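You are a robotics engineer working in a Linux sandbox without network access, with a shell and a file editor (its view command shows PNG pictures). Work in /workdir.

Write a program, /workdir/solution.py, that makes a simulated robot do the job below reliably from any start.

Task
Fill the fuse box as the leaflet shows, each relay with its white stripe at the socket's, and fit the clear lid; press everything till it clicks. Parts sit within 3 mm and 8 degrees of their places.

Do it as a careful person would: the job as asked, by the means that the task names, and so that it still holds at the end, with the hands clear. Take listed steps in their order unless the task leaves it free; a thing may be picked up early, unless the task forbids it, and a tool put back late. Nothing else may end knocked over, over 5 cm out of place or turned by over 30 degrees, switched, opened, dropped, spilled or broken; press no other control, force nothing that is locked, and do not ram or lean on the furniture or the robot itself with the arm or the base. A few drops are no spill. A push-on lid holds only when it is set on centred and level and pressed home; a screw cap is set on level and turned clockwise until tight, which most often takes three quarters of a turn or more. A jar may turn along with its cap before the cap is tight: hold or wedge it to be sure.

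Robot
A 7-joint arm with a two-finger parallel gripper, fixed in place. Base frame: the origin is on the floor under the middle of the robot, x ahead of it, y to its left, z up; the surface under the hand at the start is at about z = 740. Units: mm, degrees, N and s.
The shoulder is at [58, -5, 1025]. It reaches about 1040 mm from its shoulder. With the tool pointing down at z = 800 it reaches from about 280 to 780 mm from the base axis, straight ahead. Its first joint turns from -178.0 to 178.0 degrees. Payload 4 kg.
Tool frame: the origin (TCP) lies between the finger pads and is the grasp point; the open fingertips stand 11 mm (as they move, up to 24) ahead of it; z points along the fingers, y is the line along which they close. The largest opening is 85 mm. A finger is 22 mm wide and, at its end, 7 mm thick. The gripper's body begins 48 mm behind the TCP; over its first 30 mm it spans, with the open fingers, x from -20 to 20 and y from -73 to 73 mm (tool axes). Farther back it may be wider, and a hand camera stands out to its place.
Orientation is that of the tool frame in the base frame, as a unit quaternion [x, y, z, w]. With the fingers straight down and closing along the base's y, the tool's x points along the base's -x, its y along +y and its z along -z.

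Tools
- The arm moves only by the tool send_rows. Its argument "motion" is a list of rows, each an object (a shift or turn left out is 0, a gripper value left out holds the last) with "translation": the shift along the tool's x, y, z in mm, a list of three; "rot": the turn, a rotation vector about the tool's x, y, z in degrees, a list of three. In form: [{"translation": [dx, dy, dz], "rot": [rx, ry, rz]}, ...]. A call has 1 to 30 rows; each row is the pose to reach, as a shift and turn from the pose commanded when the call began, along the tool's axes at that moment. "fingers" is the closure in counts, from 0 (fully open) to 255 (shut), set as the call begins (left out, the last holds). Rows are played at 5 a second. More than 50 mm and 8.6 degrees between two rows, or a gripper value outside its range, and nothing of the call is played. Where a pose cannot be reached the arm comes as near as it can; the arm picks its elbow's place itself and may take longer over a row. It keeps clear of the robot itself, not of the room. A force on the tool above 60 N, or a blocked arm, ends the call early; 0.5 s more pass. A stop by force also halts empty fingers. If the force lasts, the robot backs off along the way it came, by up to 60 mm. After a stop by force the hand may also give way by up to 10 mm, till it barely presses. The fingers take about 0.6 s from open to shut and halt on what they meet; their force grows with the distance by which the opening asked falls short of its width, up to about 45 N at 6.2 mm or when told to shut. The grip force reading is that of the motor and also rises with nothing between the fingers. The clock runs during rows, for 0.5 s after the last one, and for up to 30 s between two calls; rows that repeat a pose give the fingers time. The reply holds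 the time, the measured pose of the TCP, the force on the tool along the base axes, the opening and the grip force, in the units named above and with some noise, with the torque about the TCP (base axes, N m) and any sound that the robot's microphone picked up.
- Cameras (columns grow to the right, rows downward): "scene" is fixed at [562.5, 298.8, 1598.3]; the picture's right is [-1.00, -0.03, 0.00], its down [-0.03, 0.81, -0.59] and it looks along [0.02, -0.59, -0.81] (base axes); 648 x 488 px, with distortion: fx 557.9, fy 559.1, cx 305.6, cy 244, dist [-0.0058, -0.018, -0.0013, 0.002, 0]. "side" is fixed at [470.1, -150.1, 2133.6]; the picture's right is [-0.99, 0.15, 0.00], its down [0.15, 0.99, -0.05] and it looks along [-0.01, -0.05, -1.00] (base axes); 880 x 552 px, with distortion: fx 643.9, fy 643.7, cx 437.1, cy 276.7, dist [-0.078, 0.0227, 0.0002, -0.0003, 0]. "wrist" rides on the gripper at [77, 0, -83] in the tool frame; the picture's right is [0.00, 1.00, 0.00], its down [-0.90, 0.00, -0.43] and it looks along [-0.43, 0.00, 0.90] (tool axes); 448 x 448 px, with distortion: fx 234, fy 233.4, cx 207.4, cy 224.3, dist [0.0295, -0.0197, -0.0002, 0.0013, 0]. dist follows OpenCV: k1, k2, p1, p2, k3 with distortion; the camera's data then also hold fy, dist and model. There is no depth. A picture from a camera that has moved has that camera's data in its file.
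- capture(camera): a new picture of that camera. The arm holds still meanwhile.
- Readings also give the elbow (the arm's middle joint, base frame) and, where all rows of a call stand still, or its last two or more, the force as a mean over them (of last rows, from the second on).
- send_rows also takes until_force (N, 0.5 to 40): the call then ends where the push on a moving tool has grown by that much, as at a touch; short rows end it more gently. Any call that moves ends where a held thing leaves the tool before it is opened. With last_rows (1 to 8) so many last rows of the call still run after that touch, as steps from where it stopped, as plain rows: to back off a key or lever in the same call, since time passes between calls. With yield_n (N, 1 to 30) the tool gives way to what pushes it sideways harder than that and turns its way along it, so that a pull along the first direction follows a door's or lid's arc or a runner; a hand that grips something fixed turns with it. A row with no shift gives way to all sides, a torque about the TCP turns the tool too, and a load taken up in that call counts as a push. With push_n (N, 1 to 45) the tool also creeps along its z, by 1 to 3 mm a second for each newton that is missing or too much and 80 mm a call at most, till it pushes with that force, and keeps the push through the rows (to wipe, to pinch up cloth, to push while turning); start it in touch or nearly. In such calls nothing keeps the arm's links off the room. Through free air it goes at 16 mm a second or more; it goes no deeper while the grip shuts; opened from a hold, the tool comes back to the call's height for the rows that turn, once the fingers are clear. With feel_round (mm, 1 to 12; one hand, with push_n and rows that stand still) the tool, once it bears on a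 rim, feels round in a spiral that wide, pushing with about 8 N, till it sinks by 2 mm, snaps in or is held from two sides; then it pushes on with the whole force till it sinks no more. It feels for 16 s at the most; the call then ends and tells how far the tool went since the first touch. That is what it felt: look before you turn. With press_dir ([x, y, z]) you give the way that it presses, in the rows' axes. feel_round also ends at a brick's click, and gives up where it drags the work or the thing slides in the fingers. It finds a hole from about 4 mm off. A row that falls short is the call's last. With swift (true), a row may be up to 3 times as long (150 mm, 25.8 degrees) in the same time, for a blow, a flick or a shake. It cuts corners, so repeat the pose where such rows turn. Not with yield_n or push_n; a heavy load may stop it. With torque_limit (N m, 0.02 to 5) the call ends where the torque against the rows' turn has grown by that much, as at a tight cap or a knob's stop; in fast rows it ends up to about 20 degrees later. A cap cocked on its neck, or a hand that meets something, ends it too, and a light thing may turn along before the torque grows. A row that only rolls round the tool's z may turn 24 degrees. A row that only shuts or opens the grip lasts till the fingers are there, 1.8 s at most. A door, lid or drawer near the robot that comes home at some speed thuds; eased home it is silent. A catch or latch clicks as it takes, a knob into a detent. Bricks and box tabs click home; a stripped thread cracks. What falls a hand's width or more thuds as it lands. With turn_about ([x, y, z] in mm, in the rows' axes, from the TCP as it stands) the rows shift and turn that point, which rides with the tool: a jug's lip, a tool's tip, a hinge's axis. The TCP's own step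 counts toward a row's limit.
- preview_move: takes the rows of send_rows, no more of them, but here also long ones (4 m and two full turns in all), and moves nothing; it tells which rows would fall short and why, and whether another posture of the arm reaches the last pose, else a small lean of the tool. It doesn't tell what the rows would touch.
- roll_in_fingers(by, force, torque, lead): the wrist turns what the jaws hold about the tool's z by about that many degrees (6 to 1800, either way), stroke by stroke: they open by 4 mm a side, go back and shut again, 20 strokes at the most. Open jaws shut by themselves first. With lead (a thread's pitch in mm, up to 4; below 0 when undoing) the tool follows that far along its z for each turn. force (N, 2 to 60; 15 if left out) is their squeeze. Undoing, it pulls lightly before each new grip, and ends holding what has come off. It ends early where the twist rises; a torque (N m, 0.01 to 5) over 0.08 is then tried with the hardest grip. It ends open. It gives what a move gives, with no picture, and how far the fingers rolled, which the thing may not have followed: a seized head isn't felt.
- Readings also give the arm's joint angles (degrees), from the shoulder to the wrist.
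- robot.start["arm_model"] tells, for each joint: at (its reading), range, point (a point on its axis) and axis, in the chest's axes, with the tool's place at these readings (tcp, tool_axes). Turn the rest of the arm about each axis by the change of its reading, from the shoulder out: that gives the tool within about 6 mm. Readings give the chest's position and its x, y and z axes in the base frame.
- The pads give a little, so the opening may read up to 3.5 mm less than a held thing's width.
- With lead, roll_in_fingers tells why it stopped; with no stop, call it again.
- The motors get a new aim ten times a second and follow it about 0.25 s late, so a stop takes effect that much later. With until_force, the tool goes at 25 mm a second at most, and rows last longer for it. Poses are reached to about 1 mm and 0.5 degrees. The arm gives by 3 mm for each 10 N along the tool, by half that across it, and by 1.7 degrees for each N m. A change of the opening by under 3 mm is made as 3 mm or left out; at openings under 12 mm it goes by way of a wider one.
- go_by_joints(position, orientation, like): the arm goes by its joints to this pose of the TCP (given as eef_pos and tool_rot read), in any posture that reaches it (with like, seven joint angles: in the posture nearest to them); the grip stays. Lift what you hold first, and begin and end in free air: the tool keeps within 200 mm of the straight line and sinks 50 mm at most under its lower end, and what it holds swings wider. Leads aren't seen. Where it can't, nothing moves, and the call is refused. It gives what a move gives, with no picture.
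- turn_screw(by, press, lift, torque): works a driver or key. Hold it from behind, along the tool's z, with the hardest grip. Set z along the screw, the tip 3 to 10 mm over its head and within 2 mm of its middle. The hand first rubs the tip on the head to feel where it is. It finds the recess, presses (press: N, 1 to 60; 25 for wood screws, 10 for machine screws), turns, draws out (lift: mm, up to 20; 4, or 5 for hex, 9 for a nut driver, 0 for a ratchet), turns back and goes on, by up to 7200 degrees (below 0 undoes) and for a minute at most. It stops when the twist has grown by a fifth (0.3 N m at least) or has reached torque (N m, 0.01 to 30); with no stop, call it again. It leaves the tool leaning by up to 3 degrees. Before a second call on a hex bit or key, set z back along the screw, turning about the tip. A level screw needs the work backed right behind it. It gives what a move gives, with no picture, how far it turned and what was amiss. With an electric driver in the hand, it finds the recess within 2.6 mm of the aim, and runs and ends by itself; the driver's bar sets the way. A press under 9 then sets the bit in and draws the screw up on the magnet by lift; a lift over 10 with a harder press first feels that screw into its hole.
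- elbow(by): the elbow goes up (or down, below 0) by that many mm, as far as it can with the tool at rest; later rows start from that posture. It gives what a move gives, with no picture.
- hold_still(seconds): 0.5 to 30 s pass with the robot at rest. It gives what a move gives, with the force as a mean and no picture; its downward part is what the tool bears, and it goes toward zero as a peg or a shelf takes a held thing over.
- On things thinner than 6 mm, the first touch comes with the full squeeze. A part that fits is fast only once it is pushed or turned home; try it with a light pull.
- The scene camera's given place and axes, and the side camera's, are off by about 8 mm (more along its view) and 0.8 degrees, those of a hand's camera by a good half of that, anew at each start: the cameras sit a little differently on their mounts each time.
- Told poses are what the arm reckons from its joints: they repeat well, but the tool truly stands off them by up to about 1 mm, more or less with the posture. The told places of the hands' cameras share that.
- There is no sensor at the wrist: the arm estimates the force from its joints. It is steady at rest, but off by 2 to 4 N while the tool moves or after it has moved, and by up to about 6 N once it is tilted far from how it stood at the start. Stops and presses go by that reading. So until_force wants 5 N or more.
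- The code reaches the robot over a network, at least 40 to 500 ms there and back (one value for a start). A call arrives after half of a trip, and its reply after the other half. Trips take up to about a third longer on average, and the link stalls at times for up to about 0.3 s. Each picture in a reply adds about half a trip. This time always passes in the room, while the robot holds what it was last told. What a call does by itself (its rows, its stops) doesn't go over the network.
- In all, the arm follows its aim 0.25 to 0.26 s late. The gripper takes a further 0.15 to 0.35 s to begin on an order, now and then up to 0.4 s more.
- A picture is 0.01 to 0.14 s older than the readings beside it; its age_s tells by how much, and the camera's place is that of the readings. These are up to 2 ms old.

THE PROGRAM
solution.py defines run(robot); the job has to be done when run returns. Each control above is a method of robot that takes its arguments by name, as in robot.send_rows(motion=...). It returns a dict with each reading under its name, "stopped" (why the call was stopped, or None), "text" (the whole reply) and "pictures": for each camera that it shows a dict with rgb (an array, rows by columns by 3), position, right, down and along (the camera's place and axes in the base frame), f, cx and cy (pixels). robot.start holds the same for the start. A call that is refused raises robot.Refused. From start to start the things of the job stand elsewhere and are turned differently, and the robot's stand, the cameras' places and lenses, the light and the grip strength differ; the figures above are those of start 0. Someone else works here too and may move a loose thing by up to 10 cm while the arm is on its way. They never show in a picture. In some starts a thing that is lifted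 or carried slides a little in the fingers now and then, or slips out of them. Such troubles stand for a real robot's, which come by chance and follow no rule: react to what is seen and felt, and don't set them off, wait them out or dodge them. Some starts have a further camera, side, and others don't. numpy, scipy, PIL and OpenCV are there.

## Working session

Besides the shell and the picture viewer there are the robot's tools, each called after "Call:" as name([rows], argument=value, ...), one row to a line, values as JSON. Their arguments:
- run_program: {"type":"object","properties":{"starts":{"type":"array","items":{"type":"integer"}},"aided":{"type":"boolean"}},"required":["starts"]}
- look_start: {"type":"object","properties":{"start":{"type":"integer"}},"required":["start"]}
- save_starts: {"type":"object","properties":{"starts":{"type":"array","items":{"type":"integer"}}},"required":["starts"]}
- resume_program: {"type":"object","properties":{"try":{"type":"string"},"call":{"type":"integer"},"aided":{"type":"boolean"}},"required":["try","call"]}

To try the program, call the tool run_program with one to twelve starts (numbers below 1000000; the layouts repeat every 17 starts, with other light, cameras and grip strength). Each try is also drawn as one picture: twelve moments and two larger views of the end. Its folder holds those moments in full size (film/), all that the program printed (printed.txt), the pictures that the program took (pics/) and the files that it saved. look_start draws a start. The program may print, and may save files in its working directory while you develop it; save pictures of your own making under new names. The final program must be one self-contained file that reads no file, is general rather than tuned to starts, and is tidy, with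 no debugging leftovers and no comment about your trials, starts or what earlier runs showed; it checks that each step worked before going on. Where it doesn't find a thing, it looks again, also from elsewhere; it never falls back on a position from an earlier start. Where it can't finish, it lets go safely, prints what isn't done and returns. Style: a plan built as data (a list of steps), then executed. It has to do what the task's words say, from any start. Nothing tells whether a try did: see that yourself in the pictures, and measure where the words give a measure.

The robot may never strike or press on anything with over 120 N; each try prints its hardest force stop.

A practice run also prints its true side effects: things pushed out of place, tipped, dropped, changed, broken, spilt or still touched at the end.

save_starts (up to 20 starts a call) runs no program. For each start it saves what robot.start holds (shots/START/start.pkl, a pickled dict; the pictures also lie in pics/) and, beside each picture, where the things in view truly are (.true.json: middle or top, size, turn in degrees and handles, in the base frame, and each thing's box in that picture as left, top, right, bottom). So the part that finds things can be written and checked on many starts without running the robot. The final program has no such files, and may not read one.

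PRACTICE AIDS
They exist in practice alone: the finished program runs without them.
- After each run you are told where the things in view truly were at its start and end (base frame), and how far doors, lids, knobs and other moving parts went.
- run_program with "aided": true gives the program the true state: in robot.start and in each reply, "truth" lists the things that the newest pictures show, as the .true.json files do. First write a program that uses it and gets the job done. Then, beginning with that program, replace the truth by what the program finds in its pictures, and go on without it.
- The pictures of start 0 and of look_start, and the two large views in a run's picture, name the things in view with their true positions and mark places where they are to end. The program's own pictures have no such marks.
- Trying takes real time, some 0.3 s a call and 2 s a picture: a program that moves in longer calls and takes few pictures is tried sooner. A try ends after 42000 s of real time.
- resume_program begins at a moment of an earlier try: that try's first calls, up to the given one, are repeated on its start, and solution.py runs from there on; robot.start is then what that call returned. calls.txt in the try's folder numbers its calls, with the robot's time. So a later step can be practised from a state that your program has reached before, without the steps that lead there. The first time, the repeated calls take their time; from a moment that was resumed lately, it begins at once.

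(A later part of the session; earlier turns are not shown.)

```bash
cd /workdir && cat > dev/tr.sh <<'EOF'
#!/bin/sh
# tr.sh RUN FROM_PATTERN LINES
grep -v "   found\|fit_box\|box_in\|release (" /workdir/runs/$1*/trace.txt | sed 's/send_rows //; s/stopped in row [0-9]*: the force on the tool changed.*/touch/; s/until_force/uf/; s/  */ /g' | sed -n "/$2/,\$p" | head -${3:-40} | cut -c1-${4:-150}
EOF
chmod +x dev/tr.sh; dev/tr.sh 023_start15 "STEP grey relay into HORN" 200 | grep -v "carry\|confirm\|uf" | head -24; echo; dev/tr.sh 023_start18 "STEP grey relay into HORN" 3; echo; dev/tr.sh 023_start20 "STEP grey relay into HORN" 40; echo; dev/tr.sh 023_start23 "STEP blue relay" 30
```

```text
[362] STEP grey relay into HORN
[377] inspect #170 pic44 grey relay (-291.1,-184.5,8.8) tilt 81 ERR (-0.3,0.5,0.5) tilt 80 yaw 3 13
[377] pick cost 5.9 w 28.0 op 46.0 tilt 37>45 to (-50.0,-125.0,23.5) up 1 short 0.0
[407] TROUBLE in inspect it is not where it was
[427] inspect #188 pic51 grey relay (-328.2,-227.9,4.9) tilt 90 ERR (0.1,-1.2,-0.5) tilt 90 yaw -25 13
[427] pick cost 7.5 w 28.0 op 46.0 tilt 30>60 to (-50.0,-125.0,23.5) up 1 short 0.0
[482] inspect #214 pic56 grey relay (-51.4,-125.3,18.2) tilt 0 ERR (-0.3,-0.6,-0.1) tilt 0 yaw -0 13
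[482] pick cost 1.4 w 28.0 op 46.0 tilt 0>0 to (-50.0,-125.0,23.5) up 1 short 0.0
[534] inspect #238 pic61 grey relay (-49.9,-124.2,17.9) tilt 0 ERR (-0.2,0.5,-0.4) tilt 0 yaw -0 13
[534] pick cost 1.4 w 28.0 op 46.0 tilt 0>0 to (-50.0,-125.0,23.5) up 1 short 0.0
[592] inspect #265 pic66 grey relay (-49.9,-124.4,18.2) tilt 0 ERR (-0.9,-0.4,-0.2) tilt 0 yaw 0 13
[592] pick cost 1.4 w 28.0 op 46.0 tilt 0>0 to (-50.0,-125.0,23.5) up 1 short 0.0
[644] inspect #290 pic71 grey relay (-50.9,-125.0,18.0) tilt 0 ERR (-0.5,0.4,-0.3) tilt 0 yaw 0 13
[644] pick cost 1.4 w 28.0 op 46.0 tilt 0>0 to (-50.0,-125.0,23.5) up 1 short 0.0
[694] inspect #314 pic76 grey relay (-50.5,-124.5,18.2) tilt 0 ERR (-0.8,0.2,-0.2) tilt 0 yaw -0 13
[694] pick cost 1.4 w 28.0 op 46.0 tilt 0>0 to (-50.0,-125.0,23.5) up 1 short 0.0
[743] inspect #337 pic81 grey relay (-50.5,-124.8,18.1) tilt 0 ERR (-0.7,-0.1,-0.3) tilt 0 yaw -0 13
[743] pick cost 1.4 w 28.0 op 46.0 tilt 0>0 to (-50.0,-125.0,23.5) up 1 short 0.0
[793] inspect #362 pic86 grey relay (-49.8,-124.7,18.3) tilt 0 ERR (-0.7,-0.7,-0.1) tilt 0 yaw -0 13
[793] pick cost 1.4 w 28.0 op 46.0 tilt 0>0 to (-50.0,-125.0,23.5) up 1 short 0.0
[841] inspect #385 pic91 grey relay (-50.2,-125.0,18.0) tilt 0 ERR (-0.4,-0.3,-0.3) tilt 0 yaw -0 13
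[841] pick cost 1.4 w 28.0 op 46.0 tilt 0>0 to (-50.0,-125.0,23.5) up 1 short 0.0
[896] inspect #411 pic96 grey relay (-50.6,-124.5,18.3) tilt 0 ERR (-0.9,0.2,-0.0) tilt 0 yaw 0 13
[896] pick cost 1.4 w 28.0 op 46.0 tilt 0>0 to (-50.0,-125.0,23.5) up 1 short 0.0

[244] STEP grey relay into HORN
[256] inspect #132 pic38 grey relay (-340.6,-59.8,13.7) tilt 90 ERR (-0.1,0.3,0.5) tilt 90 yaw -40 13
[256] TROUBLE in advance there is no way to grip it

[408] STEP grey relay into HORN
[422] inspect #194 pic51 grey relay (-328.8,-71.5,13.5) tilt 90 ERR (0.6,0.9,-0.1) tilt 90 yaw -0 13
[422] pick cost 14.9 w 36.0 op 54.0 tilt 40>40 to (-100.0,-125.0,14.0) up 0 short 0.0
[430] confirm pic52 grey relay (-328.9,-71.4,13.5) tilt 90 ERR (0.5,1.0,-0.1) tilt 90 yaw 0
[443] carry #204 pic53 grey relay (-105.5,-121.6,55.0) tilt 90 ERR (-0.2,0.9,-0.6) tilt 90 yaw -0 op 36.0 shift (-0.0,-0.0,0.0) 0.1
[444] #206 {'uf': 6.0} (-110.4,-133.0,28.2) F (-0.2,1.4,1.9) op 36.0 touch
[467] inspect #215 pic56 grey relay (-104.4,-122.7,13.4) tilt 90 ERR (0.1,0.5,-0.2) tilt 90 yaw -0 14
[467] pick cost 5.0 w 28.0 op 46.0 tilt 45>45 to (-100.0,-125.0,23.5) up 1 short 0.0
[474] #217 go_by_joints {} (-87.7,-132.2,88.1) F (-2.1,1.9,0.6) op 85.2 
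[481] confirm pic57 grey relay (-104.2,-122.4,13.4) tilt 90 ERR (0.3,0.8,-0.2) tilt 90 yaw -1
[501] TROUBLE in travel it found no way there; nothing moved
[505] TROUBLE in travel it found no way there; nothing moved
[508] TROUBLE in travel it found no way there; nothing moved
[512] TROUBLE in travel it found no way there; nothing moved
[512] TROUBLE in recover the hand cannot get clear

[161] STEP blue relay into FAN
[186] inspect #87 pic28 blue relay (-75.5,-199.9,8.6) tilt 180 ERR (0.2,0.1,0.5) tilt 180 yaw 89 13
[186] pick cost 6.1 w 28.0 op 46.0 tilt 35>55 to (-50.0,-125.0,14.0) up 0 short 0.0
[202] confirm pic29 blue relay (-75.1,-199.8,8.5) tilt 180 ERR (0.6,0.3,0.4) tilt 180 yaw 90
[225] carry #102 pic30 blue relay (-53.6,-127.5,55.0) tilt 90 ERR (0.1,-0.3,-0.2) tilt 90 yaw -12 op 28.0 shift (0.3,0.0,-0.0) 0.1
[226] #104 {'uf': 6.0} (-65.3,-133.5,24.6) F (5.0,0.6,3.4) op 28.0 touch
[251] inspect #113 pic33 blue relay (-55.3,-127.5,13.4) tilt 90 ERR (-0.2,-0.3,0.2) tilt 90 yaw -6 13
[251] pick cost 0.8 w 28.0 op 46.0 tilt 0>0 to (-50.0,-125.0,14.0) up 0 short 0.0
[261] confirm pic34 blue relay (-55.1,-127.6,13.3) tilt 90 ERR (0.0,-0.4,0.2) tilt 90 yaw -33
[282] carry #129 pic35 blue relay (-50.7,-120.0,53.0) tilt 90 ERR (0.2,0.2,-1.1) tilt 90 yaw -62 op 28.0 shift (-0.1,0.0,0.9) 0.0
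[284] #131 {'uf': 6.0} (-49.9,-124.6,28.5) F (-0.4,0.0,1.6) op 28.0 touch
[307] inspect #140 pic38 blue relay (-49.9,-119.0,13.2) tilt 90 ERR (0.3,0.5,0.1) tilt 90 yaw -82 13
[307] pick cost 5.2 w 28.0 op 46.0 tilt 40>50 to (-50.0,-125.0,23.5) up 1 short 0.0
[318] confirm pic39 blue relay (-49.7,-118.6,13.1) tilt 90 ERR (0.5,0.9,-0.0) tilt 90 yaw 88
[333] TROUBLE in travel it found no way there; nothing moved
[333] TROUBLE in travel there is no free way to a pose
[333] TROUBLE in travel there is no free way to a pose
[333] TROUBLE in travel there is no free way to a pose
[333] TROUBLE in recover the hand cannot get clear
```

```bash
cd /workdir && ls && wc -l src/* && cat src/a_geometry.py src/b_arm.py
```

```text
__pycache__
data
dev
pics
runs
shots
solution.py
src
start0
v
  152 src/a_geometry.py
  286 src/b_arm.py
  169 src/c_pictures.py
  234 src/d_things.py
  325 src/e_bench.py
  160 src/f_planner.py
  267 src/g_job.py
 1593 total
import copy
import itertools
import math
from dataclasses import dataclass

import cv2
import numpy as np
from scipy.spatial.transform import Rotation

# ---------------------------------------------------------------- geometry

X, Y, Z = np.eye(3)
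CORNERS = np.array(list(itertools.product((-1.0, 1.0), repeat=3)))


def frame(rotation=None, place=(0, 0, 0)):
    result = np.eye(4)
    if rotation is not None:
        result[:3, :3] = rotation
    result[:3, 3] = place
    return result


def shift(x=0.0, y=0.0, z=0.0):
    return frame(None, (x, y, z))


def turn(axis, degrees):
    return frame(Rotation.from_rotvec(np.asarray(axis, float) * math.radians(degrees)).as_matrix())


def nudge(values):
    """Frames from rows of three shifts (mm) and a rotation vector (degrees)."""
    values = np.asarray(values, float)
    rows = values.reshape(-1, 6)
    result = np.tile(np.eye(4), (len(rows), 1, 1))
    result[:, :3, :3], result[:, :3, 3] = Rotation.from_rotvec(rows[:, 3:], degrees=True).as_matrix(), rows[:, :3]
    return result.reshape(values.shape[:-1] + (4, 4))


def inverse(pose):
    return frame(pose[:3, :3].T, -pose[:3, :3].T @ pose[:3, 3])


def apply(pose, points):
    return np.asarray(points, float) @ pose[:3, :3].T + pose[:3, 3]


def raised(poses, by):
    return shift(z=by) @ poses


def unit(vectors):
    return vectors / np.maximum(np.linalg.norm(vectors, axis=-1, keepdims=True), 1e-9)


def rotation_vector(pose):
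    return Rotation.from_matrix(pose[:3, :3]).as_rotvec(degrees=True)


def apart(a, b):
    """Distance and angle between two poses."""
    step = inverse(a) @ b
    return np.linalg.norm(step[:3, 3]), np.linalg.norm(rotation_vector(step))


def between(a, b, share):
    step = inverse(a) @ b
    return a @ nudge(np.r_[step[:3, 3], rotation_vector(step)] * share)


def angle(a, b):
    return math.degrees(math.acos(np.clip(unit(a) @ unit(b), -1, 1)))


def swung(pose, axis, onto):
    """The pose, turned on the spot by the shortest way so that the axis comes to lie along onto."""
    return frame(turn(unit(np.cross(axis, onto)), angle(axis, onto))[:3, :3] @ pose[:3, :3], pose[:3, 3])


def heading(vector):
    return math.degrees(math.atan2(vector[1], vector[0]))


class Solids:
    """A set of cuboids, each a frame and three half sizes."""

    def __init__(self, frames=(), halves=()):
        self.frames = np.array(frames, float).reshape(-1, 4, 4)
        self.halves = np.array(halves, float).reshape(-1, 3)

    @classmethod
    def spans(cls, *spans):
        """From rows (x0, x1, y0, y1, z0, z1)."""
        spans = np.array(spans, float).reshape(-1, 3, 2)
        return cls([frame(None, s.mean(1)) for s in spans], np.abs(spans[..., 1] - spans[..., 0]) / 2)

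    def __len__(self):
        return len(self.halves)

    def __add__(self, other):
        return Solids(np.concatenate([self.frames, other.frames]), np.concatenate([self.halves, other.halves]))

    def __getitem__(self, index):
        return Solids(self.frames[index], self.halves[index])

    def at(self, pose):
        return Solids(pose @ self.frames, self.halves)

    def grown(self, margin):
        return Solids(self.frames, self.halves + margin)

    def corners(self):
        local = CORNERS * self.halves[:, None]
        return np.einsum("nij,nkj->nki", self.frames[:, :3, :3], local) + self.frames[:, None, :3, 3]

    def depths(self, eye, rays):
        """How far along each ray (n, 3) from the eye each cuboid is met; inf for a miss."""
        origin = np.einsum("mji,mj->mi", self.frames[:, :3, :3], eye - self.frames[:, :3, 3])
        along = np.einsum("mji,nj->nmi", self.frames[:, :3, :3], rays)
        along = np.where(np.abs(along) < 1e-9, 1e-9, along)
        a, b = (-self.halves - origin) / along, (self.halves - origin) / along
        near, far = np.minimum(a, b).max(-1), np.maximum(a, b).min(-1)
        return np.where((near <= far) & (near > 0), near, np.inf)

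    def hide(self, eye, points):
        """Which points these cuboids hide from the eye."""
        if not len(self):
            return np.zeros(len(points), bool)
        return self.depths(eye, points - eye).min(1) < 1

    def gap(self, other, poses=None, enough=40.0):
        """The least clearance to the other set (below 0: overlap), for each pose of this one."""
        poses = np.eye(4)[None] if poses is None else np.asarray(poses).reshape(-1, 4, 4)
        result = np.full(len(poses), enough)
        if not len(self) or not len(other):
            return result
        mine = poses[:, None] @ self.frames
        offset = np.einsum("oji,phoj->phoi", other.frames[:, :3, :3], mine[:, :, None, :3, 3] - other.frames[:, :3, 3])
        rough = np.linalg.norm(np.maximum(np.abs(offset) - other.halves, 0), axis=-1)
        p, h, o = np.nonzero(rough - np.linalg.norm(self.halves, axis=1)[:, None] < enough)
        if len(p):
            t, a, b = offset[p, h, o], self.halves[h], other.halves[o]
            axes = np.einsum("nji,njk->nki", other.frames[o, :3, :3], mine[p, h, :3, :3])
            crossed = np.cross(axes[:, :, None], np.eye(3)[None, None]).reshape(-1, 9, 3)
            lines = unit(np.concatenate([axes, np.broadcast_to(np.eye(3), axes.shape), crossed], 1))
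            gaps = (np.abs(np.einsum("nli,ni->nl", lines, t)) - np.einsum("nli,ni->nl", np.abs(lines), b)
                    - np.einsum("nlk,nk->nl", np.abs(lines @ axes.transpose(0, 2, 1)), a))
            gaps[np.linalg.norm(lines, axis=-1) < 0.5] = -np.inf
            np.minimum.at(result, p, gaps.max(1))
        return result


# ---------------------------------------------------------------- the arm

DOWN = turn(Y, 180)
CAMERA = frame([[0, -0.9028, -0.43], [1, 0, 0], [0, -0.43, 0.9028]], (77, 0, -83))
FULL_OPENING = 85.0
FINGER_HALF_WIDTH = 11.0
TOUCH_FORCE = 6.0
FELL_SHORT = "the arm fell short"


class Trouble(Exception):
    """Something did not go as planned; the message says what."""


def tip_depth(opening):
    """How far the fingertips stand ahead of the TCP."""
    return math.sqrt(57.15 ** 2 - (opening / 2 - 5.4) ** 2) - 33.0


def fingertips(opening, down_to=None):
    """The two pads and their backs; with down_to, the room that they sweep as they close to that opening."""
    inner = opening if down_to is None else down_to
    tip, half = max(tip_depth(opening), tip_depth(inner)), FINGER_HALF_WIDTH
    return Solids.spans(*[span for s in (-1, 1) for span in (
        (-half, half, s * inner / 2, s * (opening / 2 + 7), tip - 38, tip),
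        (-8, 8, s * (inner / 2 + 7), s * (opening / 2 + 13.5), tip - 38, tip - 4.5))])


def knuckles(opening):
    tip, side = tip_depth(opening), opening / 2
    return Solids.spans(*[span for s in (-1, 1) for span in (
        (-12, 12, s * (side + 2), s * (side + 15), tip - 38, tip - 18),
        (-20, 20, s * side, s * (side + 32), tip - 75, tip - 36))])


PALM = Solids.spans((-21, 21, -80, 80, -85, -44), (-21, 38, -80, 80, -85, -62))
HAND_BODY = Solids.spans(
    (-23, 23, -75, 75, -115, -46),
    (-41, 41, -41, 41, -145, -62),
    (-62, -35, -23, 23, -138, -82),
    (35, 110, -22, 22, -122, -68),
    (35, 94, -54, 54, -185, -135),
    (-50, 50, -50, 50, -360, -140))


def hand(opening):
    return fingertips(opening) + knuckles(opening) + HAND_BODY


class Kinematics:
    """The arm as a ball shoulder, an elbow and a ball wrist."""

    SWIVELS = np.arange(-50.0, 51.0, 5.0)

    def __init__(self, start):
        model = start["arm_model"]
        points = np.array(model["point"])
        self.shoulder = np.r_[points[0, :2], points[1, 2]] + start["chest position"]
        self.upper = np.linalg.norm(points[3] - points[1])
        self.fore = np.linalg.norm(points[5] - points[3])
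        self.tool = np.linalg.norm(model["tcp"] - points[5])
        self.low, self.high = np.array(model["range"]).T
        self.low[3] = 12.0

    def pose(self, q):
        return (frame(None, self.shoulder) @ turn(Z, q[0]) @ turn(Y, q[1]) @ shift(z=self.upper)
                @ turn(Z, -q[2]) @ turn(Y, q[3]) @ shift(z=self.fore)
                @ turn(Z, -q[4]) @ turn(Y, q[5]) @ turn(Z, 180 - q[6]) @ shift(z=self.tool))

    def joints(self, poses):
        """Joint angles (pose, swivel of the elbow, joint) and each solution's room to the limits."""
        poses = np.asarray(poses).reshape(-1, 4, 4)
        wrist = poses[:, :3, 3] - self.tool * poses[:, :3, 2] - self.shoulder
        reach = np.linalg.norm(wrist, axis=1, keepdims=True)
        line = wrist / reach
        foot = (self.upper ** 2 - self.fore ** 2 + reach ** 2) / (2 * reach)
        height = np.sqrt(np.maximum(self.upper ** 2 - foot ** 2, 1e-3))
        up = unit(Z - line[:, 2:] * line)
        swivel = np.radians(self.SWIVELS)[:, None]
        out = np.cos(swivel) * up[:, None] + np.sin(swivel) * np.cross(line, up)[:, None]
        elbow = (foot * line)[:, None] + height[:, None] * out
        upper, fore = unit(elbow), unit(wrist[:, None] - elbow)
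        hinge = np.cross(out, line[:, None])
        rest = np.stack([np.cross(hinge, fore), hinge, fore], -2) @ (poses[:, None, :3, :3] * (-1, -1, 1))
        q = np.degrees(np.stack([
            np.arctan2(upper[..., 1], upper[..., 0]),
            np.arccos(np.clip(upper[..., 2], -1, 1)),
            -np.arctan2(hinge[..., 2], -np.cross(hinge, upper)[..., 2]),
            np.arccos(np.clip((upper * fore).sum(-1), -1, 1)),
            -np.arctan2(rest[..., 1, 2], rest[..., 0, 2]),
            np.arccos(np.clip(rest[..., 2, 2], -1, 1)),
            -np.arctan2(rest[..., 2, 1], -rest[..., 2, 0])], -1))
        room = np.minimum(np.minimum(q - self.low, self.high - q).min(-1), q[..., 5] - 5)
        return q, np.where(reach < self.upper + self.fore, room, -90.0)

    def strain(self, poses):
        """Per pose and swivel: 0 for an easy posture, growing towards the limits, inf beyond them."""
        q, room = self.joints(poses)
        cost = (self.SWIVELS / 30) ** 2 + (np.maximum(25 - room, 0) / 10) ** 2
        return q, np.where(room > 4, cost, np.inf)

    def ease(self, *stages):
        """The strain of the best posture that serves all stages; each stage lists one pose per candidate."""
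        solved = [self.strain(poses) for poses in stages]
        cost = np.max([c for _, c in solved], 0)
        for (a, _), (b, _) in zip(solved, solved[1:]):
            cost[np.abs(a - b).max(-1) > 70] = np.inf
        return cost.min(1)

    def posture(self, *poses):
        """Joint angles at the first pose from which the following ones are best reached, or None."""
        q, cost = self.strain(poses)
        cost = cost.max(0)
        if len(poses) > 1:
            cost[np.abs(np.diff(q, axis=0)).max((0, 2)) > 70] = np.inf
        return q[0, cost.argmin()] if np.isfinite(cost.min()) else None

    def serves(self, joints, *poses):
        """Whether these joint angles are a posture for the first pose from which the others can be reached."""
        q, room = self.joints(poses)
        misfit = np.abs(q[0] - joints).max(-1)
        return misfit.min() < 20 and room[:, misfit.argmin()].min() > 4


class Arm:
    """Moves and grips, and keeps the newest readings."""

    def __init__(self, robot):
        self.robot = robot
        self.kinematics = Kinematics(robot.start)
        self.state = robot.start
        self.asked_opening = FULL_OPENING
        self.clicks = 0

    @property
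    def pose(self):
        return frame(Rotation.from_quat(self.state["tool_rot"]).as_matrix(), self.state["eef_pos"])

    @property
    def opening(self):
        return self.state["opening"]

    @property
    def joints(self):
        return np.array(self.state["joint angles"])

    def send(self, steps, **options):
        """Plays steps given in the tool's frame, in one call."""
        motion = [{"translation": step[:3, 3].tolist(), "rot": rotation_vector(step).tolist()} for step in steps]
        try:
            self.state = self.robot.send_rows(motion=motion, **options)
        except self.robot.Refused as refusal:
            raise Trouble(f"a move was refused: {refusal}") from None
        self.clicks += any(word in str(self.state.get("heard")) for word in ("snap", "click"))
        return self.state["stopped"]

    def follow(self, path, step=45.0, swing=8.0, rest=1, **options):
        """Goes through the poses on straight lines; returns why it was stopped, or None."""
        rows, here = [], self.pose
        for pose in path:
            distance, degrees = apart(here, pose)
            count = max(1, math.ceil(max(distance / step, degrees / swing)))
            rows += [between(here, pose, k / count) for k in range(1, count + 1)]
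            here = pose
        rows += [here] * rest
        origin = self.pose
        for first in range(0, len(rows), 30):
            part = rows[first:first + 30]
            stopped = self.send([inverse(origin) @ row for row in part], **options)
            origin = part[-1]
            if stopped:
                return stopped
            if apart(self.pose, origin)[0] > 15:
                return FELL_SHORT
        return None

    def move(self, goal):
        stopped = self.follow([goal])
        if stopped == FELL_SHORT:
            stopped = self.follow([goal])
        if stopped:
            raise Trouble(stopped)

    def lower(self, goal, step):
        """Creeps towards the goal, step mm a row; returns whether it met something."""
        stopped = self.follow([goal], step, rest=0, until_force=TOUCH_FORCE)
        if stopped and "force" not in stopped:
            raise Trouble(stopped)
        return bool(stopped)

    def feel_for_hole(self):
        """Bears lightly on a rim and feels round until the held thing sinks, then lets up."""
        for options in ({"push_n": 12, "feel_round": 4}, {"push_n": 2}):
            self.send([np.eye(4)] * 3, press_dir=(-self.pose[2, :3]).tolist(), **options)

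    def press(self, force):
        """Bears straight down until the push has grown to that force, and lets up.

        The arm yields at its shoulder, so only an aim that swings about the shoulder pushes with no side force.
        """
        def swing(angles, **options):
            pivot = frame(None, self.kinematics.shoulder)
            axis = unit(np.cross(Z, self.pose[:3, 3] - pivot[:3, 3]))
            return self.send([inverse(self.pose) @ pivot @ turn(axis, a) @ inverse(pivot) @ self.pose for a in angles],
                             **options)

        at_rest = self.state["wrist_force"][2]
        if force > 40 and swing([0.4, 0.8, 1.2, 1.2]):
            return
        missing = force + at_rest - self.state["wrist_force"][2]
        swing(0.16 * np.arange(1, 31), until_force=float(np.clip(missing, 5, 40)))

    def settle(self, goal, within=0.25):
        """Works off what is left of the way to the goal."""
        for _ in range(3):
            distance, degrees = apart(self.pose, goal)
            if distance <= within and degrees <= 2 * within:
                return
            self.follow([goal])

    def grip(self, opening):
        opening = min(opening, FULL_OPENING)
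        if opening != self.asked_opening:
            self.asked_opening = opening
            self.send([np.eye(4)] * 2, fingers=round(255 * (1 - opening / FULL_OPENING)))

    def take_posture(self, pose, joints):
        try:
            self.state = self.robot.go_by_joints(
                position=pose[:3, 3].tolist(), like=joints.tolist(),
                orientation=Rotation.from_matrix(pose[:3, :3]).as_quat().tolist())
        except self.robot.Refused as refusal:
            return str(refusal)
        return self.state["stopped"]

    def route(self, goal, joints, moving, obstacles, margin):
        """Poses along a way, straight in the joints or by raised points, that keeps the margin; or None."""
        start = self.pose

        def over(pose, by):
            for inward in (0, 40, 80, 120):
                back = unit((self.kinematics.shoulder - pose[:3, 3]) * (1, 1, 0)) * inward
                higher = frame(None, back + (0, 0, by)) @ pose
                q = self.kinematics.posture(higher)
                if q is not None:
                    return [(higher, q)]
            return []

        def leg(a, b):
            count = max(2, math.ceil(np.abs(b[1] - a[1]).max() / 4), math.ceil(apart(a[0], b[0])[0] / 15))
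            ends = [inverse(self.kinematics.pose(q)) @ pose for pose, q in (a, b)]
            return [self.kinematics.pose(a[1] + (b[1] - a[1]) * s) @ between(*ends, s)
                    for s in np.linspace(0, 1, count + 1)[1:]]

        least = min(margin, *(moving.gap(obstacles, [start, goal]) - 1))
        for first, last in ((0, 0), (50, 0), (0, 50), (50, 50), (110, 50), (50, 110), (110, 110), (180, 180)):
            stops = ([(start, self.joints)] + (over(start, first) if first else [])
                     + (over(goal, last) if last else []) + [(goal, joints)])
            path = [pose for a, b in zip(stops, stops[1:]) for pose in leg(a, b)]
            if moving.gap(obstacles, path).min() >= least:
                return path
        return None

    def travel(self, goal, obstacles, load=Solids(), then=(), margin=20.0):
        """Goes to the goal through free air, in a posture that also serves the poses that follow."""
        joints = self.kinematics.posture(goal, *then)
        if joints is None:
            raise Trouble("a pose is out of reach")
        path = self.route(goal, joints, hand(self.opening) + load, obstacles, margin)
        if path is None:
            raise Trouble("there is no free way to a pose")
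        rows, here = [], self.pose
        for pose, after in zip(path, path[1:] + [None]):
            distance, degrees = (np.inf, np.inf) if after is None else apart(here, after)
            if distance > 36 or degrees > 8:
                rows.append(pose)
                here = pose
        stopped = self.follow(rows)
        if stopped and ("force" in stopped or (len(load) and self.opening < 8)):
            raise Trouble(stopped)
        if stopped or not self.kinematics.serves(self.joints, goal, *then):
            stopped = self.take_posture(goal, joints)
        if stopped:
            raise Trouble(stopped)
        self.settle(goal, 1.5)
```

```bash
cd /workdir && cat src/f_planner.py
```

```text
# ---------------------------------------------------------------- choosing grasps

LIFT = 60.0


class Grasps:
    """The ways to grip a cuboid of a part across one axis: tool poses in the part's frame, by attitude and offset."""

    def __init__(self, span, axis, extra_cost):
        cuboid = Solids.spans(span)
        centre, half = cuboid.frames[0, :3, 3], cuboid.halves[0]
        self.width = 2 * half[axis]
        face = face_points(*[[0] if a == axis else np.arange(0.25 - half[a], half[a], 0.5) for a in range(3)])
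        sides, depths = (grid.ravel() for grid in np.meshgrid(np.arange(-8, 8.1, 2), np.arange(7, 22.1, 1)))
        poses, costs = [], []
        for closing, degrees in itertools.product((np.eye(3)[axis], -np.eye(3)[axis]), range(0, 360, 5)):
            z = turn(closing, degrees)[:3, (axis + 1) % 3]
            x = np.cross(closing, z)
            tips = (face @ z).min() + depths
            area = ((np.abs(face @ x - sides[:, None]) < FINGER_HALF_WIDTH) & (face @ z < tips[:, None])).sum(1) / 4
            tools = np.tile(frame(np.column_stack([x, closing, z])), (len(sides), 1, 1))
            tools[:, :3, 3] = centre + np.outer(sides, x) + np.outer(tips - tip_depth(self.width), z)
            poses.append(tools)
            costs.append(np.where(area > 50, 300 / np.maximum(area, 1) + 0.02 * np.abs(sides), np.inf))
        self.poses, self.costs = np.array(poses), np.array(costs) + extra_cost

    def tilts(self, pose):
        """For each attitude, how far the tool is off pointing down while the part has this pose."""
        return np.degrees(np.arccos(np.clip(-self.poses[:, 0, :3, 2] @ pose[2, :3], -1, 1)))


@dataclass
class Move:
    """Grip a part with the tool at grasp, in the part's frame, and take it to the goal, or to short mm above it."""
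    cost: float
    grasp: np.ndarray
    width: float
    opening_before: float
    opening_after: float
    goal: np.ndarray
    short: float


def finger_costs(tools, width, obstacles, plays):
    """For each tool pose, the cost of the tight room for the fingers and the opening that does best there."""
    costs = []
    for play in plays:
        gap = fingertips(width + play, width).gap(obstacles, tools, 3).reshape(tools.shape[:-2])
        costs.append(np.where(gap > 0.9, 0.5 * (3 - gap) ** 2 + 0.1 * (plays[0] - play), np.inf))
    return np.min(costs, 0), width + np.array(plays)[np.argmin(costs, 0)]


class Planner:
    """Finds the next move for a part: into its socket if it can, else to where it is easier to take."""

    UPRIGHT = [np.eye(4)]
    LYING = [turn(axis, degrees) for axis in (X, Y) for degrees in (90, -90)]

    def __init__(self, bench):
        self.bench, self.kinematics = bench, bench.arm.kinematics
        self.grasps = {kind: [Grasps(*grip) for grip in kind.grips] for kind in (FUSE, RELAY, LID)}

    def hand_costs(self, tools, opening, obstacles):
        """For each tool pose, the cost of the arm's strain and of the tight room for the rest of the hand."""
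        flat = tools.reshape(-1, 4, 4)
        cost = self.kinematics.ease(flat, raised(flat, LIFT))
        reached = np.isfinite(cost)
        gap = (knuckles(opening) + HAND_BODY).gap(obstacles, flat[reached], 16)
        cost[reached] += np.where(gap > 4, ((16 - gap) / 7) ** 2, np.inf)
        return cost.reshape(tools.shape[:-2])

    def best_move(self, part, goals, goal_costs, most_tilt, short=0.0):
        """The best move to one of the goals, which all leave the fingers the same room; or None."""
        obstacles = self.bench.obstacles(but=part)
        around = obstacles + part.kind.solids[:-1].at(part.pose)
        moves = []
        for grasps in self.grasps[part.kind] if len(goals) else ():
            before, after = grasps.tilts(part.pose), grasps.tilts(goals[0])
            rows = np.flatnonzero((before < 62) & (after < most_tilt))
            if not len(rows):
                continue
            poses, width = grasps.poses[rows], grasps.width
            taking, opening_before = finger_costs(part.pose @ poses, width, around, (18, 11, 6))
            leaving, opening_after = finger_costs(raised(goals[0], short) @ poses, width, obstacles, (10, 4))
            cost = grasps.costs[rows] + taking + leaving
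            best = np.arange(len(rows)), cost.argmin(1)
            cost = cost[best] + 2 * before[rows] / 62 + 2.5 * after[rows] / most_tilt
            cost += self.hand_costs(part.pose @ poses[best], width + 18, around)
            for row in np.argsort(cost)[:min(np.isfinite(cost).sum(), 30)]:
                chosen = row, best[1][row]
                total = cost[row] + goal_costs + self.hand_costs(goals @ poses[chosen], opening_after[chosen], obstacles)
                moves.append(Move(total.min(), poses[chosen], width, opening_before[chosen], opening_after[chosen],
                                  goals[total.argmin()], short))
        return cheapest(moves)

    def free_spots(self, part, attitude):
        """Poses on the board, well clear of everything, for the part in that attitude; and their costs."""
        box, shoulder = self.bench.box, self.kinematics.shoulder
        resting = raised(attitude, -part.kind.whole.at(attitude).corners()[..., 2].min())
        spots = np.array([shift(x, y) @ turn(Z, yaw) @ resting for x in range(-300, 301, 50)
                          for y in (-125, -90, -30, 30) for yaw in range(0, 360, 30)])
        corners = part.kind.whole.corners().reshape(-1, 3) @ spots[:, :3, :3].transpose(0, 2, 1) + spots[:, None, :3, 3]
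        on_board = (np.abs(corners - BOARD.frames[0, :3, 3]) < BOARD.halves[0] - 12)[..., :2].all((1, 2))
        spots = box @ spots[on_board]
        gap = part.kind.whole.gap(self.bench.obstacles(but=part)[len(GROUND):], spots, 50)
        places = spots[:, :3, 3]
        cost = (((50 - gap) / 20) ** 2 + np.linalg.norm(places - part.place, axis=1) / 200
                + np.linalg.norm(places - box[:3, 3], axis=1) / 200
                + np.maximum(np.hypot(*(places - shoulder).T[:2]) - 600, 0) / 30
                + (spots[:, :3, 2] * unit((places - shoulder) * (1, 1, 0))).sum(1))
        order = [index for index in np.argsort(cost) if gap[index] > 12][:72]
        return spots[order], cost[order]

    def into_socket(self, part, socket):
        """Where the fingers have no room to follow the part all the way, they only stand it in the socket."""
        if part.pose[2, 2] < 0.85:
            return None
        return cheapest(self.best_move(part, np.array([socket @ turn(Z, degrees)]), short, 27, short)
                        for degrees in part.kind.turns for short in (0.0, 5.5)[:1 if part.kind is LID else 2])

    def aside(self, part):
        """Stands the part up on a free spot or, failing that, lays it there with its top towards the robot."""
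        for attitudes in (self.UPRIGHT, self.LYING)[:1 if part.kind is LID else 2]:
            move = cheapest(self.best_move(part, *self.free_spots(part, attitude), 62) for attitude in attitudes)
            if move:
                return move
        return None

    def pressing_pose(self, part, home):
        """A pose in which the shut fingertips rest on the middle of the part's top when it is home."""
        tools = []
        for yaw, tilt in itertools.product(range(0, 360, 15), (0, 12, 24)):
            attitude = turn(Z, yaw) @ DOWN @ turn(X, tilt)
            corners = fingertips(0).at(attitude).corners().reshape(-1, 3)
            tip = corners[corners[:, 2] < corners[:, 2].min() + 0.1].mean(0)
            tools.append(frame(attitude[:3, :3], home[:3, 3] + part.kind.top * Z - tip))
        tools = np.array(tools)
        obstacles = self.bench.obstacles(but=part)
        cost = self.hand_costs(tools, 0, obstacles) + 40 * (1 + tools[:, 2, 2]) - fingertips(0).gap(obstacles, tools, 3)
        if not np.isfinite(cost).any():
            raise Trouble("there is no way to press it")
        return tools[cost.argmin()]

    def spot_for_held(self, part, in_hand, opening):
        """A free spot for a part that is in the hand already."""
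        obstacles = self.bench.obstacles(but=part)
        for attitude in self.UPRIGHT + self.LYING * (part.kind is not LID):
            spots, cost = self.free_spots(part, attitude)
            tools = spots @ inverse(in_hand)
            cost += self.hand_costs(tools, opening, obstacles)
            cost[fingertips(opening).gap(obstacles, tools, 3) < 0] = np.inf
            if np.isfinite(cost).any():
                return spots[cost.argmin()]
        raise Trouble("there is no spot to put it down")


def cheapest(moves):
    return min((move for move in moves if move and np.isfinite(move.cost)), key=lambda move: move.cost, default=None)
```

```bash
cd /workdir && cat src/g_job.py
```

```text
# ---------------------------------------------------------------- the job

@dataclass(frozen=True)
class Step:
    kind: Kind
    colour: str
    socket: tuple
    title: str


PLAN = [
    Step(RELAY, "grey", RELAY_SOCKETS[0], "grey relay into LAMP"),
    Step(RELAY, "blue", RELAY_SOCKETS[1], "blue relay into FAN"),
    Step(RELAY, "grey", RELAY_SOCKETS[2], "grey relay into HORN"),
    Step(RELAY, "orange", RELAY_SOCKETS[3], "orange relay into A/C"),
    Step(FUSE, "yellow", FUSE_SOCKETS[0], "yellow 60 A fuse"),
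    Step(FUSE, "red", FUSE_SOCKETS[1], "red 50 A fuse"),
    Step(FUSE, "green", FUSE_SOCKETS[2], "first green 40 A fuse"),
    Step(FUSE, "pink", FUSE_SOCKETS[3], "first pink 30 A fuse"),
    Step(FUSE, "green", FUSE_SOCKETS[4], "second green 40 A fuse"),
    Step(FUSE, "blue", FUSE_SOCKETS[5], "blue 20 A fuse"),
    Step(FUSE, "pink", FUSE_SOCKETS[6], "second pink 30 A fuse"),
    Step(LID, "grey", (0, 0), "clear lid"),
]
MOVES_PER_STEP = 14
GRIPPED_PRESSES = (15, 25, 35)
FINGERTIP_PRESSES = (25, 35, 43, 50, 56)


@dataclass
class Hold:
    """A part in the fingers, and its pose in the tool's frame."""
    part: Part
    in_hand: np.ndarray
    width: float

    @property
    def load(self):
        return self.part.kind.whole.at(self.in_hand)

    def tool_for(self, pose):
        return pose @ inverse(self.in_hand)


class Job:
    def __init__(self, robot):
        self.arm = Arm(robot)
        self.bench = Bench(robot, self.arm)
        self.planner = Planner(self.bench)
        self.hold = None

    def socket(self, step):
        return self.bench.box @ shift(*step.socket, step.kind.seat)

    def holding(self):
        return self.hold is not None and self.arm.opening > 8

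    def rise(self):
        """Goes straight up, as far as the arm reaches, until the hand and its load are in free air."""
        moving = hand(self.arm.opening) + (self.hold.load if self.holding() else Solids())
        obstacles = self.bench.obstacles(but=self.hold and self.hold.part)
        poses = np.array([raised(self.arm.pose, lift) for lift in range(0, 101, 10)])
        free = moving.gap(obstacles, poses) > 25
        reached = self.arm.kinematics.joints(poses)[1].max(1) > 2
        poses = poses[reached & (np.cumsum(free) <= 1)]
        if len(poses) > 1:
            self.arm.move(poses[-1])

    # ---- taking and leaving

    def pick(self, part, move):
        arm = self.arm
        tool = part.pose @ move.grasp
        arm.travel(raised(tool, LIFT), self.bench.obstacles(), then=[tool])
        arm.grip(move.opening_before)
        self.bench.confirm(part)
        tool = part.pose @ move.grasp
        arm.move(raised(tool, 30))
        arm.settle(raised(tool, 30), 0.5)
        if not arm.lower(tool, 3.0):
            arm.settle(tool, 0.5)
        elif apart(arm.pose, tool)[0] > 3:
            raise Trouble("the fingers met something")
        arm.grip(0)
        if abs(arm.opening - move.width) > 1.3:
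            found = arm.opening
            arm.grip(move.opening_before)
            raise Trouble(f"the fingers closed to {found:.1f} mm, not {move.width:.0f} mm")
        miss = inverse(tool) @ arm.pose
        grasp = move.grasp @ nudge(np.r_[miss[:3, 3], rotation_vector(miss)] * (1, 0, 1, 0, 1, 0))
        self.hold = Hold(part, inverse(grasp), move.width)
        arm.move(raised(arm.pose, LIFT))

    def carry(self, goal, height):
        """Takes the held part to that height over the goal, and looks at how it sits in the fingers there."""
        hold = self.hold
        tool = hold.tool_for(goal)
        self.arm.travel(raised(tool, LIFT), self.bench.obstacles(but=hold.part), hold.load, then=[tool])
        self.arm.move(raised(tool, height))
        view = self.bench.look()
        if not self.holding():
            raise Trouble("it slipped out of the fingers")
        tool = view.pose @ inverse(self.bench.mount)
        fits = [sharpen(hold.part.kind, [view], raised(tool @ hold.in_hand, -slide), (0.2, 0.2, 2, 0.3, 0.3, 0.1))
                for slide in (0, 2.5, 5, 8, 12)]
        pose, _ = max(fits, key=lambda fit: fit[1] - 0.01 * apart(fit[0], tool @ hold.in_hand)[0])
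        hold.in_hand = inverse(tool) @ pose
        return view.without(hold.load.grown(2).at(tool))

    def release(self, opening):
        self.hold.part.pose = self.arm.pose @ self.hold.in_hand
        self.arm.grip(opening)
        self.hold = None
        self.arm.move(raised(self.arm.pose, LIFT))

    def put_down(self, goal, opening):
        self.carry(goal, 40)
        tool = self.hold.tool_for(goal)
        self.arm.move(raised(tool, 8))
        if not self.arm.lower(raised(tool, -8), 0.8):
            raise Trouble("the board was not felt under it")
        self.release(opening)

    # ---- fitting

    def press_till_click(self, forces):
        clicks = self.arm.clicks
        for force in forces:
            self.arm.press(force)
            if self.arm.clicks > clicks:
                return

    def set_in(self, home, forces):
        """Sets the held part into its socket and presses with these forces; returns whether it went in."""
        arm, kind = self.arm, self.hold.part.kind
        tool, clicks = self.hold.tool_for(home), arm.clicks

        def sunk():
            return kind.way_in - (arm.pose[2, 3] - tool[2, 3])

        arm.settle(raised(tool, kind.hover), 0.5)
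        if arm.lower(raised(tool, kind.way_in + 5), 4.0):
            return False
        arm.settle(raised(tool, kind.way_in + 5), 0.3)
        arm.lower(raised(tool, -4), 1.0)
        if sunk() < 2 and arm.clicks == clicks:
            arm.feel_for_hole()
        if arm.clicks == clicks:
            self.press_till_click(forces[:1])
        if arm.clicks == clicks and sunk() > 2.5:
            self.press_till_click(forces[1:])
        return arm.clicks > clicks or sunk() > 2.5

    def insert(self, move):
        """Takes the held part into its socket and lets go of it there."""
        for _ in range(3):
            view = self.carry(move.goal, self.hold.part.kind.hover)
            home = self.bench.box_in(view) @ inverse(self.bench.box) @ move.goal
            if self.set_in(home, GRIPPED_PRESSES[:1] if move.short else GRIPPED_PRESSES):
                self.release(move.opening_after)
                return
            self.arm.move(raised(self.hold.tool_for(move.goal), LIFT))
        raise Trouble("it does not go into its socket")

    def press_with_fingertips(self, part, home):
        arm = self.arm
        tool = self.planner.pressing_pose(part, home)
        arm.grip(0)
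        arm.travel(raised(tool, LIFT), self.bench.obstacles(), then=[tool])
        arm.move(raised(tool, part.kind.way_in + 6))
        if arm.lower(raised(tool, -4), 1.5):
            self.press_till_click(FINGERTIP_PRESSES)
        arm.move(raised(tool, LIFT))
        arm.grip(50)

    def finish(self, part, home, clicks_before):
        """Makes sure that a part that stands in its socket is home."""
        height = self.bench.height_over(part, home)
        if self.arm.clicks == clicks_before or (height or 0) > 3:
            if height is None:
                raise Trouble("it is not seen in its socket")
            self.press_with_fingertips(part, home)
            height = self.bench.height_over(part, home)
            if (height or 0) > 3 or (self.arm.clicks == clicks_before and (height is None or height > 1)):
                raise Trouble("it does not click home")
        part.pose, part.fitted = home, True

    def home_under(self, part, step):
        """The part's pose at home if it stands in the step's socket already, the right way round; else None."""
        for degrees in part.kind.turns:
            home = self.socket(step) @ turn(Z, degrees)
            x, y, z = apply(inverse(home), part.place)
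            if math.hypot(x, y) < 3 and z < part.kind.way_in - 2 and apart(home, part.pose)[1] < 8:
                return home
        return None

    def advance(self, step, troubles):
        """Moves a part for this step once; returns whether the step is done."""
        def urgency(part):
            on_box = part.solids.gap(BOX.solids.at(self.bench.box))[0] < 5
            return 1000 * on_box + 200 * part.pose[2, 2] - np.linalg.norm(part.place - self.arm.kinematics.shoulder)

        parts = sorted(self.bench.loose(step.kind, step.colour), key=urgency, reverse=True)
        part, clicks = parts[troubles // 3 % len(parts)], self.arm.clicks
        self.bench.inspect(part)
        home = self.home_under(part, step)
        if home is None or troubles % 3 == 2:
            move = self.planner.into_socket(part, self.socket(step))
            if not move:
                self.set_aside(part)
                return False
            self.pick(part, move)
            self.insert(move)
            home = move.goal
        self.finish(part, home, clicks)
        return True

    def set_aside(self, part):
        move = self.planner.aside(part)
        if not move:
            raise Trouble("there is no way to grip it")
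        self.pick(part, move)
        self.put_down(move.goal, move.opening_after)

    def recover(self):
        """Gets the hand empty and into free air, and looks for what has fallen from it."""
        for _ in range(3):
            try:
                self.rise()
                if self.holding():
                    opening = self.hold.width + 10
                    self.put_down(self.planner.spot_for_held(self.hold.part, self.hold.in_hand, opening), opening)
                elif self.hold:
                    self.bench.parts.remove(self.hold.part)
                    self.hold = None
                    self.bench.look_for_fallen(self.arm.pose[:3, 3])
                return
            except Trouble as trouble:
                print(f"while getting clear: {trouble}")
        raise Trouble("the hand cannot get clear")

    def do(self, step):
        troubles = 0
        for _ in range(MOVES_PER_STEP):
            try:
                if self.advance(step, troubles):
                    return
            except Trouble as trouble:
                print(f"{step.title}: {trouble}")
                troubles += 1
                self.recover()
        raise Trouble("too many tries")


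def run(robot):
    job = Job(robot)
    left = list(PLAN)
    try:
        job.bench.find_box()
        while left:
            job.do(left[0])
            left.pop(0)
        print("all parts and the lid have clicked home")
    except Trouble as trouble:
        print(f"stopped: {trouble}; not done: {', '.join(step.title for step in left)}")
```

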